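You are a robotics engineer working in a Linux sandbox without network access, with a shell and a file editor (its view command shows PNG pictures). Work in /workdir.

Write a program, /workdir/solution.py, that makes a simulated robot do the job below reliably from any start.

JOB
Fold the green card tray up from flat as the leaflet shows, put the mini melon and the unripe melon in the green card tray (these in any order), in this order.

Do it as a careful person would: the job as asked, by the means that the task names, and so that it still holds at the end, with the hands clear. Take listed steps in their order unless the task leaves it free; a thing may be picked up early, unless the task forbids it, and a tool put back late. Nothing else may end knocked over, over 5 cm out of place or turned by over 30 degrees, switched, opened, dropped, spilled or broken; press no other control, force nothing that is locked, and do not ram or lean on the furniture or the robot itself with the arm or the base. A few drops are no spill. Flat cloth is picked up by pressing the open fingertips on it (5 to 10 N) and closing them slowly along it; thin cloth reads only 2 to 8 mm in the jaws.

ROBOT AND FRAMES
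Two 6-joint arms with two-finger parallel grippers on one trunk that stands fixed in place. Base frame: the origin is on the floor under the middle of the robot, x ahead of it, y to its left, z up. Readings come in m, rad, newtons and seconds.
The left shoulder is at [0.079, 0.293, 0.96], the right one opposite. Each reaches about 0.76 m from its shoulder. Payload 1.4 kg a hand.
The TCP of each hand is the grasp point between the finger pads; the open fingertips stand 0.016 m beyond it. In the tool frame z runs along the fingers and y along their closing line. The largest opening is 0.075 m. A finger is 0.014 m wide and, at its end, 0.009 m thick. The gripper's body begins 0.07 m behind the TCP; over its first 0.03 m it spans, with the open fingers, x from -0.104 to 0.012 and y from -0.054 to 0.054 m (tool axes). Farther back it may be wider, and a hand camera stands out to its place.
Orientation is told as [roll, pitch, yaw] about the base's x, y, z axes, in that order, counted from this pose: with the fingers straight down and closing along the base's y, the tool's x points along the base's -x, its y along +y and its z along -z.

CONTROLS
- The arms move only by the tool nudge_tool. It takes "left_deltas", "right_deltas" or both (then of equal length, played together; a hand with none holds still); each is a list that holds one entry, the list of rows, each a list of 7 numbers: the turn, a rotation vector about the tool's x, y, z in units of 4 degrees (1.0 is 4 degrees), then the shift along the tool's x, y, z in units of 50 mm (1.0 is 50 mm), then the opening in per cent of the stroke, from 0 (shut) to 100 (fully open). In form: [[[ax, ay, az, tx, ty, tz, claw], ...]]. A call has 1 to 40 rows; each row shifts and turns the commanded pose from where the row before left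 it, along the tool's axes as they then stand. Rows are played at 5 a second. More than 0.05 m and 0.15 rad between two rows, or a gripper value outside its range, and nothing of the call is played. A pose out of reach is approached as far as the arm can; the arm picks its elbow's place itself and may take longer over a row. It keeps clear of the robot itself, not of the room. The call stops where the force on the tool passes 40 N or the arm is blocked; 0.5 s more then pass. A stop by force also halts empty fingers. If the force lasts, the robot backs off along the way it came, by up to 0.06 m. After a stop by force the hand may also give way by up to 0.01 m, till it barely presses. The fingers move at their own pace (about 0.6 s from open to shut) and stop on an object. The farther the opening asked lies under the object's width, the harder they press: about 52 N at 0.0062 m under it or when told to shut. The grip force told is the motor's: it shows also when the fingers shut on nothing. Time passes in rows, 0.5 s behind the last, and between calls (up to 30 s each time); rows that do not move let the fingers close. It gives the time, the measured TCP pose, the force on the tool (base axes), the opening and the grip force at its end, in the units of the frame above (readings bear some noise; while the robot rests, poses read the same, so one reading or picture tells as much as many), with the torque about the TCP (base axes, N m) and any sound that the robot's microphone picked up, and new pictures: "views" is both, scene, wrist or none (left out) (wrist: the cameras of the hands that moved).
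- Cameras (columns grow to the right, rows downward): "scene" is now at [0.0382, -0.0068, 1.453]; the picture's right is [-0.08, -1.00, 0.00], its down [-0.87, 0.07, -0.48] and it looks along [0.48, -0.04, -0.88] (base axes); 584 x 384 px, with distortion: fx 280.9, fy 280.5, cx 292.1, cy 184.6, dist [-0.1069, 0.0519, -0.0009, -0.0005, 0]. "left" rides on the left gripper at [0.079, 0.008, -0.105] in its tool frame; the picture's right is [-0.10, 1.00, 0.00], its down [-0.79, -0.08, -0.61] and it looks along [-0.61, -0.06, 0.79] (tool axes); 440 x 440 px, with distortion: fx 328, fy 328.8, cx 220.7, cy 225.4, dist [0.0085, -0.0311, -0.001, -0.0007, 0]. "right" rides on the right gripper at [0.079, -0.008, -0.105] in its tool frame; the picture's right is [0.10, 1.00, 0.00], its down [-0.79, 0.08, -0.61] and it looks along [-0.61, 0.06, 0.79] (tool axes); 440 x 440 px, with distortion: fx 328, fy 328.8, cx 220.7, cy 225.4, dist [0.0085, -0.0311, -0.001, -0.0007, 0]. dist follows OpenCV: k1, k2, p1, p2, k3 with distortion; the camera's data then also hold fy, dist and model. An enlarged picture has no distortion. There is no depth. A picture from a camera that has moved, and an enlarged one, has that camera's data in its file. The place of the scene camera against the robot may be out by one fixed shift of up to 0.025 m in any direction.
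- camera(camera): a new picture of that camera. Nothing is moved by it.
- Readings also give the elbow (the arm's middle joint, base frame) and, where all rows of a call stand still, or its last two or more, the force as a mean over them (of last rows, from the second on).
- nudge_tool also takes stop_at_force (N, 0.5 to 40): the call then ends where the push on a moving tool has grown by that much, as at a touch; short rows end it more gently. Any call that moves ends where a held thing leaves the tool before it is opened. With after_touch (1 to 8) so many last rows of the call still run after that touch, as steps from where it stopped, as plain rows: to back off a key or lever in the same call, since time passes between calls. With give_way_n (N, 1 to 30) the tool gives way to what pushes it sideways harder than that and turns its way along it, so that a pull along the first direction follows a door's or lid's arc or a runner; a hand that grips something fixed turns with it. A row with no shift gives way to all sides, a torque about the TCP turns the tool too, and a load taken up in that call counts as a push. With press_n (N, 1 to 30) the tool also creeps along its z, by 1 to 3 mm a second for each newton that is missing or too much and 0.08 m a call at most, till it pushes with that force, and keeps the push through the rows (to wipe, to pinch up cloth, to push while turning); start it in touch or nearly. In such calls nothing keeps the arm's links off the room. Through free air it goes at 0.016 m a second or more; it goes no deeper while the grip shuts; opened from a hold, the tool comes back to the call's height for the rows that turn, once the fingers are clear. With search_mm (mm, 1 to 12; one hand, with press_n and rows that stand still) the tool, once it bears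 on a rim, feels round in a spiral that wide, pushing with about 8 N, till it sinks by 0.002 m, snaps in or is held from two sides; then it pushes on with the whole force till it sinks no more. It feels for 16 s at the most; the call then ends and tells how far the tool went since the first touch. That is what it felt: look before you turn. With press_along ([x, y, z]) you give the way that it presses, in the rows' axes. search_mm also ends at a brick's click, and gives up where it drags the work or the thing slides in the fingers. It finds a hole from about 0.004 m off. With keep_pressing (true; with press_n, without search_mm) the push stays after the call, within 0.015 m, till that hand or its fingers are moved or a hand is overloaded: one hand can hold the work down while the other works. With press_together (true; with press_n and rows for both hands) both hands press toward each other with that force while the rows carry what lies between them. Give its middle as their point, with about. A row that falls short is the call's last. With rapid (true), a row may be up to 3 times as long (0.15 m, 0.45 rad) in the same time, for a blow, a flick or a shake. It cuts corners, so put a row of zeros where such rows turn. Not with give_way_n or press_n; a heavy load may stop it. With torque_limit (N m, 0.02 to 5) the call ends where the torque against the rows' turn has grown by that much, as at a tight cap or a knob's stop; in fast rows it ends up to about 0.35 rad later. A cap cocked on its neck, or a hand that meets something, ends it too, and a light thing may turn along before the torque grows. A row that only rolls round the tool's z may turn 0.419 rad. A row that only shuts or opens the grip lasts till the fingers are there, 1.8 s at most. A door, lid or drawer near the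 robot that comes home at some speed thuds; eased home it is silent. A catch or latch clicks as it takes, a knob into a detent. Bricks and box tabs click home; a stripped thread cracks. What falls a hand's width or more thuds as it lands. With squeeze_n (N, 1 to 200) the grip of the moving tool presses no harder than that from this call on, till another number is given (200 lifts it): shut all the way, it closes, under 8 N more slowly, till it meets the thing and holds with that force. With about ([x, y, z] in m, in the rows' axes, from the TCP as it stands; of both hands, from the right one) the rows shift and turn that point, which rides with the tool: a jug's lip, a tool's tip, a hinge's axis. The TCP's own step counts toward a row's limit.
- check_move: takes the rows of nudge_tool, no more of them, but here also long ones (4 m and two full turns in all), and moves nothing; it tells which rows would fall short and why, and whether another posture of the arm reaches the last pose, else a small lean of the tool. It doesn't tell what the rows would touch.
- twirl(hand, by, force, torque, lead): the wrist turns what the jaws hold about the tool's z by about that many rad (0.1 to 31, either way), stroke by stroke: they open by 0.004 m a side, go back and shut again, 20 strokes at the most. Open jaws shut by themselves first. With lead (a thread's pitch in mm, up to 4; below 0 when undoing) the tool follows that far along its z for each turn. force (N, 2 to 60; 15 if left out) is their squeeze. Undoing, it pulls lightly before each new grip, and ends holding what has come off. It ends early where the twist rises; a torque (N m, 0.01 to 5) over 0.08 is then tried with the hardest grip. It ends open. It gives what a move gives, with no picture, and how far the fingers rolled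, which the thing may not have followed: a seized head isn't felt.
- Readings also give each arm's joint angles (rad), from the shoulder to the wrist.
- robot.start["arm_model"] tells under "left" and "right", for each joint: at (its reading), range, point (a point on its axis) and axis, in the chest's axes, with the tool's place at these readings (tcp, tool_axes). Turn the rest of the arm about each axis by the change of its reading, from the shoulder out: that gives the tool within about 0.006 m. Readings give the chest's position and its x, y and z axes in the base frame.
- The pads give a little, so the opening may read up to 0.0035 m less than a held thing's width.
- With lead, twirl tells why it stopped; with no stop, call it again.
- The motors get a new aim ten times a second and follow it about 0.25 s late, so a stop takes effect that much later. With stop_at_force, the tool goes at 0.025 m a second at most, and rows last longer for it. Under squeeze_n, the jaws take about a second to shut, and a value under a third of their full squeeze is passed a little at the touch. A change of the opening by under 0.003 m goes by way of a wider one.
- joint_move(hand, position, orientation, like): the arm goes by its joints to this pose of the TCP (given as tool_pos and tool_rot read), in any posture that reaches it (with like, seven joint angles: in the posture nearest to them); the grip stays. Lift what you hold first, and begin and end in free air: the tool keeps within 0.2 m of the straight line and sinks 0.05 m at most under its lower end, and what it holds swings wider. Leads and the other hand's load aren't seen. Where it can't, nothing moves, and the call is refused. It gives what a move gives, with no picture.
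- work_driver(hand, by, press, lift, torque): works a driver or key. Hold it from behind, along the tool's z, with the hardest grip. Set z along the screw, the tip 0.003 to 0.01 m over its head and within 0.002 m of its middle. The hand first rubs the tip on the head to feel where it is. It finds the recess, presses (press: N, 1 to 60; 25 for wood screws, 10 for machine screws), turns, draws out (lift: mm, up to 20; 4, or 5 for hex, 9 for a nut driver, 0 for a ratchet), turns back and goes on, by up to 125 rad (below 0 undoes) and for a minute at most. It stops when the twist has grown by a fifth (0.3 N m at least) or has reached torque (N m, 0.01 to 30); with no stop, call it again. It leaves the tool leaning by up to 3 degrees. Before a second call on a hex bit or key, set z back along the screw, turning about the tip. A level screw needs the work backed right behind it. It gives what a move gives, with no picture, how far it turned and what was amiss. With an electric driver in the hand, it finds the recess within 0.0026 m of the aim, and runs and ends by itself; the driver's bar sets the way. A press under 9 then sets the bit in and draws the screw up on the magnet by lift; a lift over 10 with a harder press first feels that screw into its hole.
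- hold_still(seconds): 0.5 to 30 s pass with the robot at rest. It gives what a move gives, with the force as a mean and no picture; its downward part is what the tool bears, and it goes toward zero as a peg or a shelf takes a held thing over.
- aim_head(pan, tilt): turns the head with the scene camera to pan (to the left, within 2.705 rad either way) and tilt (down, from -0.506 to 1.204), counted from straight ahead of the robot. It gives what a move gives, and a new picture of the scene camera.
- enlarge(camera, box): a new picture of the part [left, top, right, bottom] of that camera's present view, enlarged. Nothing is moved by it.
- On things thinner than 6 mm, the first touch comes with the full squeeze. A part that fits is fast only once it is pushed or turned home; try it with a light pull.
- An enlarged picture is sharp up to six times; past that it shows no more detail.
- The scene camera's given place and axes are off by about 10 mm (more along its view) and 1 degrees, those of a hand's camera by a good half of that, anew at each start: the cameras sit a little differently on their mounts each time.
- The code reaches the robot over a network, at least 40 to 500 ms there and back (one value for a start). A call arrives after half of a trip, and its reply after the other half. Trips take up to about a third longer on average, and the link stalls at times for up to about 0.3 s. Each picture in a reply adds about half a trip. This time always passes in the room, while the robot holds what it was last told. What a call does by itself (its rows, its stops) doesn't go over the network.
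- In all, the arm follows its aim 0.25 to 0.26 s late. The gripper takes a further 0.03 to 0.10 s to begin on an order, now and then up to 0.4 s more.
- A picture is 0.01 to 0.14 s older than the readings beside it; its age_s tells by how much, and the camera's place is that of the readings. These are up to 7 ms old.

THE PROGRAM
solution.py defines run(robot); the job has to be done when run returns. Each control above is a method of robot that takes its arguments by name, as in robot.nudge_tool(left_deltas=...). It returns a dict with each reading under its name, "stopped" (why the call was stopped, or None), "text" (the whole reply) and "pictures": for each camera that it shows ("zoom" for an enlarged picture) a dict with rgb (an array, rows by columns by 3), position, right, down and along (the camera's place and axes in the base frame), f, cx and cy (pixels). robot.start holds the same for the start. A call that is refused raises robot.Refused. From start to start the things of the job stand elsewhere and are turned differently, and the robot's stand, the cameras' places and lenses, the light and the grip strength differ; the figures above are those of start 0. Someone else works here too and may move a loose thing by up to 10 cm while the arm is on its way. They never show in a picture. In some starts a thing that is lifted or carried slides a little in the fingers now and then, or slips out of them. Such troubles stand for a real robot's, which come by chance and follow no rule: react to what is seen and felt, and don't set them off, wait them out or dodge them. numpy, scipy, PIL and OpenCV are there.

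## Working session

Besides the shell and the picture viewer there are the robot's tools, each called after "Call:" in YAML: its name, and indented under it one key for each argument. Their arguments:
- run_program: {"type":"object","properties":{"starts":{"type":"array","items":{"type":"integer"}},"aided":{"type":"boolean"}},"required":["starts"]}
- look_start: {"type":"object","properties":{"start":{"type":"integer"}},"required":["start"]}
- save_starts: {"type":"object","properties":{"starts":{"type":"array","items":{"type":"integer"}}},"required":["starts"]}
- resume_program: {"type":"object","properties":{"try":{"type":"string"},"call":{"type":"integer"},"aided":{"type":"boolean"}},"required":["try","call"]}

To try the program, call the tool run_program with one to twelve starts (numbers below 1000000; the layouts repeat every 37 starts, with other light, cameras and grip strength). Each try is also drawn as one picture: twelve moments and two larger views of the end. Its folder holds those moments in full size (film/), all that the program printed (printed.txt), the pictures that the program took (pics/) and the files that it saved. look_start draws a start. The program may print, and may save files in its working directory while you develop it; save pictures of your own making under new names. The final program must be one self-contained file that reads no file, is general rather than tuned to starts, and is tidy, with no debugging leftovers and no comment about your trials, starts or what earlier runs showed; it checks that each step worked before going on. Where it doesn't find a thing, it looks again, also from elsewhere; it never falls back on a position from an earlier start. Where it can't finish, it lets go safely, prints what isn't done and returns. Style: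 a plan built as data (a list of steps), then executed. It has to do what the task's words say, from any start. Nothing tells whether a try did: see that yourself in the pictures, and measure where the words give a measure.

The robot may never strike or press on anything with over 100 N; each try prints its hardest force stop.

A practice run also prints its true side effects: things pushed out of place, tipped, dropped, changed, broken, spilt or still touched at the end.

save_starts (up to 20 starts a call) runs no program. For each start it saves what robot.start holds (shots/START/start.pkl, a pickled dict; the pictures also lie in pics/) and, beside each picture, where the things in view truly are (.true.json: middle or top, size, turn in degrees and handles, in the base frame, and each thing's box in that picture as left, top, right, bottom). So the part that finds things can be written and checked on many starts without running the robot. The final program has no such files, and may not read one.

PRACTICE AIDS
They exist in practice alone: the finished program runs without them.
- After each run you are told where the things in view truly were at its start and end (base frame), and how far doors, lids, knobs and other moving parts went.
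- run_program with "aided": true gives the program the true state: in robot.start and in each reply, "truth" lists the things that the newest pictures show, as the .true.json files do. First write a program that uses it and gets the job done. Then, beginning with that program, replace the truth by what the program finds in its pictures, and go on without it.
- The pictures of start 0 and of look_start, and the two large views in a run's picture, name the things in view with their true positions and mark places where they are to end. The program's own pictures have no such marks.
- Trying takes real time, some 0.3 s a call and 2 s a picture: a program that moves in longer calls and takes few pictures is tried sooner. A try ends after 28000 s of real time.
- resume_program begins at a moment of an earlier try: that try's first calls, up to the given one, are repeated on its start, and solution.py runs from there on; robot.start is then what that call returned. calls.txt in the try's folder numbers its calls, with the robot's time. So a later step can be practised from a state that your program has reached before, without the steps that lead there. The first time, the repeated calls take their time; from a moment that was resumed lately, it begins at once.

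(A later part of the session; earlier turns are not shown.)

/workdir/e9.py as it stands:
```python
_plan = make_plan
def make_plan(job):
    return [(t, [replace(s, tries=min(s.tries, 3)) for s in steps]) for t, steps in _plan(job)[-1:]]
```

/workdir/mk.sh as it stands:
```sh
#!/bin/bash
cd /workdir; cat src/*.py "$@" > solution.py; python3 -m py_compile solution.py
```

```bash
cd /workdir; sed -n 330,610p src/f_steps.py; cat src/g_run.py
```

```text
        """Sees that one hand holds the tray down for a step, and lines the other up above its stroke."""
        rig, stroke = self.rig, step.stroke(self.tray)
        cost, hold = plan_hold(step.hold(self.tray, stroke.trays), stroke, self.obstacles())
        if not self.holder or not self.beside_holder(stroke)[0] < cost + 0.6:
            self.let_go()
            if hold is None:
                raise StepFailed("the arms cannot reach that part of the tray")
            self.make_way(hold.arm, hold.ends())
            pose = replace(self.line_up(hold, lambda tray: step.hold(tray, [])), shift=hold.shift).pose(0)
            self.descend(hold.arm, pose.shifted(UP * 0.016))
            rig.move(hold.arm, [pose.shifted(-UP * 0.002)], step=0.009)
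            self.holder, self.hold_force = hold.arm, 0
        if step.hold_force != self.hold_force:
            rig.bear_down(self.holder, step.hold_force)
            self.hold_force = step.hold_force
        _, posture = self.beside_holder(step.stroke(self.tray))
        if posture is None:
            raise StepFailed("the free arm finds no posture for its stroke")
        return self.line_up(posture, step.stroke)

    def set_before(self, posture):
        """Sets the fingertips a little before the start of a stroke. One that starts near the table is fitted
        to its felt height; gives that posture, and whether the table was felt."""
        first = posture.path[0]
        start = posture.pose(0).shifted(-first.lead * 0.014)
        if first.point[2] > TABLE + 0.005:
            self.descend(posture.arm, start)
            return posture, False
        self.descend(posture.arm, start.shifted(UP * 0.016))
        start = start.shifted(UP * (TABLE - first.point[2]))
        height = self.rig.touch_down(posture.arm, start, 0.009)
        return posture.shifted(UP * (height - start.p[2] if height else 0)), bool(height)

    def push_through(self, step, spare=0, **options):
        """Runs a step's stroke, but for so many waypoints at its end."""
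        posture, _ = self.set_before(self.get_set(step))
        arm, first, start = posture.arm, posture.path[0], posture.pose(0)
        run_up = [pushing(arm, start.shifted(first.lead * 0.014 * (t - 1)), first.force * t) for t in (0.33, 0.67)]
        self.expect(step)
        self.rig.move(arm, run_up + posture.aims()[:len(posture.path) - spare], **options)
        self.note("pushed", arm)
        return posture

    def expect(self, step):
        self.tray = self.tray.folded({crease: np.radians(angle) for crease, angle in step.result.items()})

    def withdraw(self, step, arm, way, **options):
        """Takes the hand off the card, and looks what has become of it."""
        self.rig.move(arm, way, step=0.015, **options)
        self.look_back(arm, step.creases())

    def lift_edge(self, step):
        """Where no table is felt the fingertips go lower; if its edge then was in their way, the tray is slid from it."""
        posture, on_table = self.set_before(self.get_set(step))
        posture = posture if on_table else posture.shifted(-UP * 0.006)
        rig, arm, lead, start = self.rig, posture.arm, posture.path[0].lead, posture.pose(0)
        rig.move(arm, [pushing(arm, start.shifted(-lead * before), lead * push - UP * down)
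                       for before, push, down in [(0.009, 1, 2), (0.004, 3, 2), (0, 5, 3), (0, 8, 3), (0, 10, 3), (0, 10, 1)]])
        beyond = lead @ (rig.pose(arm).tip - start.tip)
        self.note(f"at edge {beyond * 1e3:.0f} dz {posture.shift[2] * 1e3:.0f} {on_table}", arm)
        if beyond < 0.02:
            self.expect(step)
            rig.move(arm, posture.shifted(lead * max(beyond - 0.002, 0)).aims())
            self.note("lifted", arm)
        here = Pose(rig.pose(arm).p, posture.R)
        self.withdraw(step, arm, [here.shifted(UP * 0.004), here.shifted(UP * 0.012 - lead * 0.036)])
        if not on_table and not step.done(self):
            places = (self.tray.shifted(lead * by) for by in (0.035, -0.03))
            if goal := next(filter(self.may_stand, places), None):
                self.drag(goal)

    def fold_wall(self, step):
        """The wall is taken on until its ears bear on the flaps, and held there so that the crease takes a set.
        What the hand trails by past upright is made up; a wall that has stood before is pressed harder."""
        force, last = FOLD_FORCES[int(max(self.tray.degrees(*crease) for crease in step.result) > 60)], -SPARE_WAYPOINTS - 1
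        posture = self.push_through(step, SPARE_WAYPOINTS + 5)
        rig, arm, out = self.rig, posture.arm, -posture.path[0].lead
        posture = posture.shifted(-out * np.clip((rig.pose(arm).tip - posture.pose(last - 5).tip) @ out - 0.002, 0, 0.012))
        rig.move(arm, posture.aims()[last - 4:last + 1])
        while last < -1 and rig.load(arm) < force:
            last += 1
            rig.move(arm, [posture.aims()[last]])
        self.note(f"pushed {last}", arm)
        rig.wait(CREASE_SECONDS)
        self.withdraw(step, arm, [posture.pose(last).shifted(UP * up + out * off) for up, off in ((0.015, 0.012), (0.035, 0.035), (0.06, 0.05))])

    def turn_ear(self, step):
        posture = self.push_through(step)
        self.rig.wait(CREASE_SECONDS)
        inward = posture.path[-1].lead
        self.withdraw(step, posture.arm, [posture.pose(index) for index in range(len(posture.path) - 1, -1, -2) if posture.path[index].lead @ inward > 0])

    def nudge(self, step):
        posture = self.push_through(step)
        self.withdraw(step, posture.arm, [posture.pose(0).shifted(-posture.path[0].lead * 0.012)])

    def raise_flap(self, step):
        posture = self.push_through(step)
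        self.rig.wait(CREASE_SECONDS)
        out = -posture.path[0].lead
        self.withdraw(step, posture.arm, [posture.pose(-1).shifted(UP * up + out * off) for up, off in ((0.01, 0.04), (0.035, 0.06))])

    def roll_flap(self, step):
        """Rolls the inner wall down. Then the holding hand lets go, so that the tray can settle between the jaws."""
        rig, out = self.rig, self.tray.way(step.end, 0)
        afresh = self.tray.degrees("inner", step.end) < ROLLED_BEFORE
        posture = self.push_through(step, squeeze_n=FULL_SQUEEZE if afresh else LIGHT_SQUEEZE)
        arm, last, holder, self.holder = posture.arm, posture.pose(-1), self.holder, None
        rig.play(holder, [rig.told[holder].shifted(UP * 0.02)], step=0.007)
        self.seat_tabs(step.end, arm, last.shifted(out * (last.opening - 0.008) / 2).opened(0.0))
        home, here = self.clicks[step.end] > 0, rig.pose(arm).p
        clear = Pose(here, last.R, 0.035) if home else Pose(here + out * 0.008, last.R, FULL_OPENING)
        rig.move(arm, [clear] * 4, squeeze_n=FULL_SQUEEZE)
        rig.move(arm, [clear.shifted(UP * 0.07)], step=0.015)
        self.look_back(arm, () if home else step.creases())
        if self.tray.closed(step.end):
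            self.press_rim(step.end, arm, Pose(np.array([*here[:2], last.p[2] + TABLE + OUTER + CARD - last.tip[2] + posture.shift[2]]), last.R))

    def seat_tabs(self, end, arm, shut):
        """A hard pinch lifts the tabs over the floor and brings them above their slots; a light one, slid down, draws
        them in. The slots are narrow, so this is tried with several squeezes, till the tabs click."""
        rig, before, inward = self.rig, self.rig.clicks - self.clicks[end], self.tray.way(-end, 0)
        for attempt, (pinch, *slides) in enumerate(TAB_SQUEEZES):
            if attempt:
                rig.play(arm, [Pose(rig.pose(arm).p, shut.R, 0.018)] * 3 + [shut.opened(0.018)])
            raised_a_little = shut.shifted(UP * 0.003)
            rig.play(arm, [raised_a_little.shifted(inward * 0.004 * (not attempt))] * 2 + [raised_a_little] * 3, squeeze_n=pinch)
            self.note("pinched", arm)
            for squeeze, depth in zip(slides, (0.008, 0.012)):
                rig.play(arm, [rig.told[arm]] * 3 + [shut.shifted(-UP * depth)] * 3, step=0.003, squeeze_n=squeeze)
                self.note("pressed", arm)
                self.clicks[end] = rig.clicks - before
                if self.clicks[end] >= 2:
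                    return

    def press_rim(self, end, arm, rim):
        """Presses on the top of an end wall, to drive its tabs all the way down."""
        rig, before, above = self.rig, self.rig.clicks, rim.shifted(UP * 0.024)
        rig.move(arm, [rig.told[arm].opened(0.0)] * 3)
        self.descend(arm, above)
        rig.play(arm, [rim, *[pushing(arm, rim, -UP * RIM_FORCE)] * 4], step=0.006)
        self.note("pressed rim", arm)
        rig.move(arm, [above], step=0.012)
        self.rise(arm, 0.05)
        self.clicks[end] += rig.clicks - before

    # ---- the melons

    def holds(self, arm):
        """Whether a hand has a melon in its jaws."""
        if self.held and self.rig.pose(self.held.arm).opening < 0.035:
            self.held = None
        return bool(self.held) and self.held.arm == arm

    def carries(self, name):
        return any(map(self.holds, ARMS)) and self.held.name == name

    def in_tray(self, name):
        return name in self.melons and (np.abs(self.tray.local(self.melons[name].centre)) < [HALF_LENGTH - 0.02, HALF_WIDTH - 0.012, 0.055]).all()

    def from_melon_arm(self, point):
        """How far a point is from the shoulder that is nearest to the melons."""
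        spot = self.rest.at(0, 0) if self.rest else point
        return length((point - min(ARM_BASE.values(), key=lambda base: length(base - spot)))[:2])

    def bring_tray(self, _):
        """Slides the folded tray to where the arm that takes the melons reaches all of its floor."""
        places = sorted(self.places_around(), key=lambda place: max(self.from_melon_arm(place.at(0, 0)), LAY_REACH - 0.025) + 0.3 * place.distance_to(self.tray))
        self.drag(next(filter(self.may_stand, places), self.tray))

    def way_to_roll(self, name):
        """The way in which a melon that is too far for a sure grip comes nearer by rolling, but not off its rest."""
        if not (melon := self.melons.get(name)) or self.in_tray(name) or melon.beyond_reach() < 0:
            return None
        way = min((heading(melon.yaw + side * np.pi / 2) for side in SIDES), key=lambda way: melon.shifted(way * 0.06).beyond_reach())
        at_edge = self.rest and self.rest.bears(melon) and (self.rest.at(0, 0) - melon.centre) @ way < -0.004
        return None if at_edge else way

    def look_closely(self, name, arm, within, retreat):
        """Looks at a melon with the hand's camera, and gives how far that shifts it; if it is not about where it was, the hand goes back."""
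        planned = self.melons[name]
        seen = min((melon for melon, _ in find_melons(self.eyes.hand(arm)).values()), key=lambda melon: length(melon.centre - planned.centre), default=None)
        if not seen or length(seen.centre - planned.centre) > within:
            self.rig.move(arm, [retreat], step=0.015)
            raise Moved(f"the {name} is not where it was")
        self.melons[name] = seen
        return seen.centre - planned.centre

    def plan_at(self, name, makers, arms, like=None):
        """The best of some strokes at a melon, where the hand's readings would have it; best with the tool's axes like these."""
        def choice(arm, maker):
            stroke = maker(melon.shifted(-self.eyes.hand_error(arm)), arm)
            return arm, stroke if like is None else replace(stroke, toll=lambda R: stroke.toll(R) + 5 * (3 - (R * like).sum((1, 2))))

        melon = self.melons[name]
        ground = Ground(melon.centre[2] - self.eyes.hand_error(arms[0])[2] - 0.031)
        return plan_alone([choice(arm, maker) for arm in arms for maker in makers], [ground, self.tray, *self.obstacles(melon, self.rest)])[1]

    def roll_melon(self, step):
        """Rolls a far melon a little nearer; the next rail of the rest stops it."""
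        rig, name = self.rig, step.melon
        self.let_go()
        self.find_melon(name)
        if (way := self.way_to_roll(name)) is None:
            return
        makers = [partial(melon_roll, way=way, over=over) for over in (0.02, 0.014, 0.008, 0.002)]
        if not (posture := self.plan_at(name, makers, ARMS)):
            raise StepFailed(f"no hand can reach over the {name}")
        arm, lookout = posture.arm, posture.pose(0).shifted(UP * 0.015 - posture.R[:, 2] * 0.06).opened(FULL_OPENING)
        self.travel(arm, lookout)
        self.look_closely(name, arm, 0.05, lookout)
        posture = self.plan_at(name, makers, [arm], posture.R) or posture
        rig.move(arm, [lookout.opened(0.0)] * 3 + [posture.pose(0)], step=0.015)
        rig.move(arm, posture.aims(), step=0.005)
        self.note("rolled", arm)
        rig.move(arm, [posture.pose(-1).shifted(UP * 0.03)], step=0.012)
        self.find_melon(name)

    def pick_melon(self, step):
        """Closes in on a melon in stages, looking at it anew at each."""
        rig, name = self.rig, step.melon
        self.let_go()
        self.find_melon(name)
        if self.in_tray(name):
            return
        makers = [partial(melon_grasp, short=short, back=back) for short, back in GRASP_DEPTHS]
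        if not (posture := self.plan_at(name, makers, ARMS)):
            raise StepFailed(f"no hand can reach the {name}")
        arm = posture.arm
        self.travel(arm, posture.pose(0))
        for stage in (1, 2, 3):
            self.look_closely(name, arm, 0.06 / stage, posture.pose(0))
            posture = self.plan_at(name, makers, [arm], posture.R) or posture
            lag = rig.told[arm].p - rig.pose(arm).p
            rig.move(arm, [posture.pose(index).shifted(lag) for index in (stage - 1, stage)], step=0.01)
            self.note(f"stage {stage} lag {(lag * 1e3).round()} now {((posture.pose(stage).p - rig.pose(arm).p) @ posture.R * 1e3).round()}", arm)
        if length(posture.pose(3).p - rig.pose(arm).p) > 0.011:
            rig.move(arm, [posture.pose(1)], step=0.01)
            raise StepFailed(f"the fingers did not get round the {name}")
        grip = posture.pose(-1).shifted(lag)
        rig.move(arm, [grip], step=0.002)
        rig.move(arm, [grip.opened(0.0)] * 5, squeeze_n=MELON_SQUEEZE)
        melon = self.melons.pop(name)
        axis, offset = heading(melon.yaw) @ posture.R, (melon.centre - self.eyes.hand_error(arm) - posture.pose(-1).p) @ posture.R
        self.held = Held(name, arm, rig.pose(arm).opening, offset * [1, 0, 1], np.arctan(axis[2] / axis[0]))
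        self.note("gripped", arm)
        self.rise(arm, 0.05)
        self.note("risen", arm)

    def lay_melon(self, step):
        """Sets the held melon down on the tray's floor, and looks whether it lies there."""
        rig, held, arm = self.rig, self.held, self.held.arm
        others = [melon for name, melon in self.melons.items() if self.in_tray(name)]
        makers = [partial(melon_lay, held=held, spin=spin, others=others) for spin in np.arange(18) * np.pi / 9]
        (_, posture), maker = min(((plan_alone([(arm, maker(self.tray))], self.obstacles()), maker) for maker in makers),
                                  key=lambda option: option[0][0])
        if posture is None:
            raise StepFailed("the hand cannot get into the tray")
        self.make_way(arm, posture.ends())
        posture = self.line_up(posture, maker)
        pose = posture.pose(-1)
        self.descend(arm, pose.shifted(UP * 0.03).opened(0.0))
        height = rig.touch_down(arm, pose.opened(0.0), 0.023)
        posture = posture.shifted(UP * ((height or rig.pose(arm).p[2]) - pose.p[2]))
        self.note(f"laid {posture.shift[2] * 1e3:.0f}", arm)
        pose = posture.pose(-1)
        rig.move(arm, [pose.opened(0.0)] + [pose.opened(held.width + more) for more in (0.004, 0.008, 0.014)], squeeze_n=FULL_SQUEEZE)
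        self.held = None
        rig.move(arm, [posture.pose(0)], step=0.012)
        self.look_back(arm)
        self.find_melon(held.name)


# ------------------------------------------------------------------ the plan

@dataclass(eq=False)
class Step:
    """One step: its action, the test that it is done, and for a fold its stroke, its hold and the angles it should leave.

    A step that is not needed only tidies up for the next, and is passed over when its tries are spent.
    """
    name: str
    action: Callable
    done: Callable
    stroke: Callable = None
    hold: Callable = None
    result: dict = field(default_factory=dict)
    also_moves: tuple = ()
    hold_force: float = 18
    end: int = 0
    melon: str = ""
    tries: int = 4
    needed: bool = True

    def creases(self):
        return (*self.result, *self.also_moves)


WALL_NAMES, END_NAMES = {-1: "near", 1: "far"}, {-1: "left", 1: "right"}


def wall_steps(side, inland):
    wall, name = ("wall", side), f"the {WALL_NAMES[side]} long wall"

    def hold(tray, trays):
        return wall_hold(tray, side, trays)

    fold = Step(f"fold {name}", Job.fold_wall, lambda job: job.tray.degrees(*wall) > 72, lambda tray: wall_fold(tray, side), hold,
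                {wall: 86, ("ear", -1, side): -12, ("ear", 1, side): -12}, hold_force=24)
    return (Step(f"lift {name}", Job.lift_edge, lambda job: job.tray.degrees(*wall) > 8, lambda tray: edge_lift(tray, wall, inland), hold, {wall: 18}, hold_force=24, tries=6),
            [fold, replace(fold, name=f"crease {name} again", done=lambda job: job.tray.degrees(*wall) > 81, tries=2, needed=False)])


def end_steps(end, inland):
    """The steps that turn an end's ears in, and those that close the end over them."""
    outer, inner, name = ("outer", end), ("inner", end), f"the {END_NAMES[end]} end"
    walls, ears = [("wall", side) for side in SIDES], [("ear", end, side) for side in SIDES]

    def hold(tray, trays):
        return end_hold(tray, end, trays)

    def rolled(job):
        return job.tray.closed(end)

    def lifted(job):
        start, rising, *_ = job.tray.panels()[inner]
        return rolled(job) or (start + INNER * rising)[2] > TABLE + 0.01

    def ear_steps(side):
        ear, wall, ear_name = ("ear", end, side), ("wall", side), f"the {WALL_NAMES[side]} ear of {name}"
        turn_in = Step(f"turn in {ear_name}", Job.turn_ear, lambda job: rolled(job) or job.tray.degrees(*ear) > 70,
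                       lambda tray: ear_turn(tray, end, side), hold, {ear: 87}, (wall,))
        return (turn_in,
                replace(turn_in, name=f"square {ear_name}", done=lambda job: rolled(job) or job.tray.degrees(*ear) > 81, tries=2, needed=False),
                Step(f"straighten the {WALL_NAMES[side]} long wall", Job.nudge, lambda job: rolled(job) or job.tray.degrees(*wall) > 84,
                     lambda tray: wall_nudge(tray, side), hold, {wall: 86}, tries=2, needed=False))

    turn_in, square, straighten = zip(*map(ear_steps, SIDES))
    roll = Step(f"roll the inner wall of {name} over", Job.roll_flap, rolled, lambda tray: flap_roll(tray, end), hold,
                {outer: 90, inner: 180}, hold_force=15, end=end)
    return [turn_in[0], square[0], turn_in[1], square[1]], [
        *turn_in, *square, *straighten,
        Step(f"lift the flap of {name}", Job.lift_edge, lifted, lambda tray: edge_lift(tray, outer, inland), hold, {outer: 6, inner: 6}, hold_force=22, tries=6),
        Step(f"raise the outer wall of {name}", Job.raise_flap, lambda job: job.tray.degrees(*outer) > 24, lambda tray: flap_raise(tray, end),
             hold, {outer: 50, inner: 10}, (*walls, *ears)),
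        roll, replace(roll, name=f"seat the tabs of {name}", done=lambda job: job.clicks[end] >= 2, tries=2, needed=False)]


def melon_steps(name):
    return [Step(f"roll the {name} nearer", Job.roll_melon, lambda job: job.way_to_roll(name) is None, melon=name, needed=False),
            Step(f"pick up the {name}", Job.pick_melon, lambda job: job.in_tray(name) or job.carries(name), melon=name, tries=6),
            Step(f"lay the {name} in the tray", Job.lay_melon, lambda job: job.in_tray(name), melon=name, tries=6)]


def make_plan(job):
    """The stages in the leaflet's order. Within a stage, the first step that is not done is the next."""
    (lift_near, fold_near), (lift_far, fold_far) = (wall_steps(side, job.inland) for side in SIDES)
    (left_ears, close_left), (right_ears, close_right) = (end_steps(end, job.inland) for end in SIDES)
    nearest_first = sorted(MELONS, key=lambda name: job.from_melon_arm(job.melons[name].centre) if name in job.melons else np.inf)
    hemmed_in = job.effort([lift_near], job.better_place([lift_near, fold_near[0]]) or job.tray) > 5.5 ** 2
    return [("raise the long walls", [lift_far, *fold_far, lift_near, *fold_near] if hemmed_in else [lift_far, lift_near, *fold_near, *fold_far]),
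            ("turn the ears in", [replace(step, tries=2, needed=False) for step in left_ears] + right_ears),
            ("close the right end", close_right),
            ("close the left end", close_left),
            ("bring the tray within reach", [Step("slide the tray nearer", Job.bring_tray, lambda job: job.from_melon_arm(job.tray.at(0, 0)) < LAY_REACH, tries=2, needed=False)]),
            ("put the melons in the tray", [step for name in nearest_first for step in melon_steps(name)])]


def do_stage(job, steps, later):
    """Works through a stage, and backs off, looks and tries again where a step goes wrong. At its end the tray is looked over."""
    tries = Counter()

    def next_step():
        return next((step for step in steps if not step.done(job) and (step.needed or tries[step] < step.tries)), None)

    while step := next_step():
        if tries[step] >= step.tries:
            raise StepFailed(f"could not {step.name}")
        tries[step] += 1
        try:
            if step.stroke:
                ahead = [fold for fold in steps + later * bool(job.handles()) if fold.stroke and fold.needed and not fold.done(job)]
                job.make_room(list(dict.fromkeys([step, *ahead])))
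            job.begin(step)
            step.action(job, step)
            if step.stroke and not next_step():
                job.inspect()
        except Moved as trouble:
            job.note(f"MOVED {trouble}", "left")
            tries[step] -= 0.75
        except StepFailed as trouble:
            print(f"Trouble in trying to {step.name}: {trouble}")
            job.back_off()
            with suppress(StepFailed):
                job.look(ARMS, list(dict.fromkeys([*step.creases(), *job.tray.loose_creases()])))


def run(robot):
    job, plan = JOB(robot), [("the whole job", [])]
    try:
        job.survey()
        plan = make_plan(job)
        while plan:
            do_stage(job, plan[0][1], [step for _, steps in plan[1:] for step in steps])
            plan.pop(0)
    except StepFailed as trouble:
        print(f"Stopped: {trouble}. Not done: {'; '.join(title for title, _ in plan)}.")
    job.back_off()
```

```bash
cd /workdir; ./mk.sh dev.py; cp solution.py sol_full.py; grep -n "solution" mock.py | head; (nohup sh -c 'for n in 32 13 0; do python3 mock.py $n 1; done' > m1.out 2>&1 &) ; sleep 3; sed -n 1,40p mock.py
```

```text
4:G = {'__name__': 'mock'}; import types; sys.modules['mock'] = types.ModuleType('mock'); exec(compile(open('/workdir/solution.py').read(), 'solution.py', 'exec'), G); globals().update({k: v for k, v in G.items() if not k.startswith('__') and k != 'print'})
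"""Kinematic smoke test: python3 mock.py START [-v].  Strokes are assumed to work, the eyes are faked (-e: real eyes on the start pictures)."""
import os; os.environ['OMP_NUM_THREADS']=os.environ['OPENBLAS_NUM_THREADS']='1'
import sys, json, pickle, time, io, contextlib, numpy as np
G = {'__name__': 'mock'}; import types; sys.modules['mock'] = types.ModuleType('mock'); exec(compile(open('/workdir/solution.py').read(), 'solution.py', 'exec'), G); globals().update({k: v for k, v in G.items() if not k.startswith('__') and k != 'print'})
class Refused(Exception): pass
class Robot:
    Refused = Refused
    def __init__(s, N):
        s.start = pickle.load(open(f'/workdir/shots/{N}/start.pkl', 'rb')); s.clock = 0; s.calls = 0; s.N = N; s.least = 0; s.heard = ''
        s.things = {t['name'].replace('green card tray ', ''): t for c in ('scene', 'left', 'right') for t in json.load(open(f'/workdir/shots/{N}/pics/000_{c}.true.json'))['things']}
        s.P = {a: Pose(np.array(s.start[a+'_tool_pos']), Rotation.from_euler('xyz', s.start[a+'_tool_rot']).as_matrix() @ TOOL_DOWN, .075) for a in ARMS}
    def reply(s, stopped=None, **k):
        s.calls += 1; r = dict(stopped=stopped, text='', clock=s.clock, heard=s.heard, **k); s.heard = ''
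        for a, P in s.P.items():
            P = P.shifted(UP * max(0, TABLE - P.tip[2]))
            q = joints_for(a, P)
            if joint_room(q) < -0.03:
                far = 0
                while np.isnan(q).any(): P = P.shifted(-.002 * unit(P.p - ARM_BASE[a])); q = joints_for(a, P); far += 2
                print('   MOCK out of range', a, far or q.round(2))
            r.update({a+'_tool_pos': list(P.p), a+'_tool_rot': list(Rotation.from_matrix(P.R @ TOOL_DOWN).as_euler('xyz')), a+'_gripper_width': max(P.opening, s.least),
                      a+'_joint angles': list(np.insert(q, 2, 0)), a+'_wrist_force': [0, 0, 3000 * max(0, TABLE - s.P[a].tip[2]) + 9 * (s.least > 0 and P.p[2] < TABLE + .036)], a+'_finger_force': 0})
        return r
    def nudge_tool(s, squeeze_n=None, **k):
        s.clock += .7
        if squeeze_n: s.least = .053 * (squeeze_n == MELON_SQUEEZE)
        for a in ARMS:
            for row in k.get(a+'_deltas', [[]])[0]:
                row = np.array(row); P = s.P[a]; s.clock += .2
                assert len(k[a+'_deltas'][0]) <= 40 and length(row[3:6]) <= 1 and length(row[:3])*np.radians(4) <= .15 and np.isfinite(row).all(), row
                s.P[a] = P = Pose(P.p + P.R @ row[3:6]*.05, P.R @ turn(row[:3]*np.radians(4)), row[6]*.00075)
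        return s.reply()
    def joint_move(s, hand, position, **k): s.clock += 1; s.P[hand] = Pose(np.array(position), s.P[hand].R, s.P[hand].opening); return s.reply()
    def hold_still(s, seconds): s.clock += seconds; return s.reply()
    def camera(s, camera): return s.reply(pictures={camera: s.start['pictures'][camera]})
    def enlarge(s, camera, box): return s.reply(pictures={'zoom': s.start['pictures'][camera]})
class MockJob(DevJob):
    def __init__(s, robot):
        DevJob.__init__(s, robot); T = robot.things; e = s.eyes
        s.true = {k: Melon(np.array(T[k]['centre']), np.radians(T[k]['yaw'])) for k in MELONS}
```

```bash
cd /workdir; pkill -f "sh -c for n" ; pkill -f mock.py; sed -i "s#open('/workdir/solution.py')#open('/workdir/sol_full.py' if '-m' not in sys.argv else '/workdir/solution.py')#" mock.py; cat > mk.sh <<'E'
#!/bin/bash
cd /workdir; cat src/*.py "$@" > solution.py; python3 -m py_compile solution.py; cat src/*.py dev.py > sol_full.py
E
./mk.sh dev.py e9.py; (nohup sh -c 'for n in 32 13 0 5; do python3 mock.py $n 1; done' > m1.out 2>&1 &) ; sed -n 40,80p mock.py
```

```text
        s.true = {k: Melon(np.array(T[k]['centre']), np.radians(T[k]['yaw'])) for k in MELONS}
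        if '-e' in sys.argv: return
        e.hand = e.scene = lambda *a: e.whole_scene
        V = replace(e.whole_scene, error=np.zeros(6))
        e.calibrate = lambda arms, hands: Sighting(tray_from_truth(T), [V]*7, np.full(7, 99), np.full(7, 99))
        e.sight = lambda tray, arms, *a: Sighting(tray, [V]*(1+len(arms)), np.full(1, 99), np.full(1, 99))
        G['find_leaflet'] = lambda *a: Leaflet(*pickle.load(open('/workdir/leaf.pkl', 'rb'))[robot.N % 37])
        G['find_melons'] = lambda *a: {k: (m, 1) for k, m in s.true.items() if not (s.held and s.held.name == k)}
    def note(s, tag, arm):
        if tag == 'rolled': k = s.step.melon; s.true[k] = s.true[k].shifted(s.way_to_roll(k) * .034); print('MOCK roll', s.step.name[9], s.rig.reply['clock'] // 1)
        if tag == 'pressed': s.rig.clicks += 2
        if tag.startswith('laid'): s.true[s.held.name] = Melon(s.rig.pose(arm).p + s.rig.pose(arm).R @ s.held.offset + UP * .014, np.arctan2(*s.rig.pose(arm).R[1::-1, 0]))
        DevJob.note(s, tag, arm)
    def begin(s, step): s.step = step; DevJob.begin(s, step)
    def get_set(s, step):
        stroke = step.stroke(s.tray); s.costs.append(plan_hold(step.hold(s.tray, stroke.trays), stroke, s.obstacles())[0]); return DevJob.get_set(s, step)
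    costs = []
G['JOB'] = MockJob; G['pushing'] = lambda arm, pose, force: pose
def one(N):
    R = Robot(N); out = io.StringIO(); t0 = time.process_time(); MockJob.costs = []
    with contextlib.redirect_stdout(out):
        try: G['run'](R)
        except Exception: import traceback; print('Trouble', traceback.format_exc()[-700:].replace('\n', '\nTrouble '))
    text = out.getvalue(); t = tray_from_truth(R.things)
    if '-v' not in sys.argv: text = ' ; '.join(dict.fromkeys(l.replace('Trouble in trying to', '!')[:150].split('drag ')[-1] for l in text.split('\n') if any(w in l for w in ('Trouble', 'Stopped', 'MOCK', 'drag'))))
    return f"{N} {fmt(t)[:18]} {R.clock:.0f}s cpu {time.process_time()-t0:.0f} costs {' '.join(f'{c:.0f}' for c in MockJob.costs)} {text}"
if __name__ == '__main__':
    from multiprocessing import Pool
    Ns = [int(a) for a in sys.argv[1:] if a[0] != '-'] or range(37)
    for line in Pool(2).imap(one, Ns): print(line, flush=True)
```

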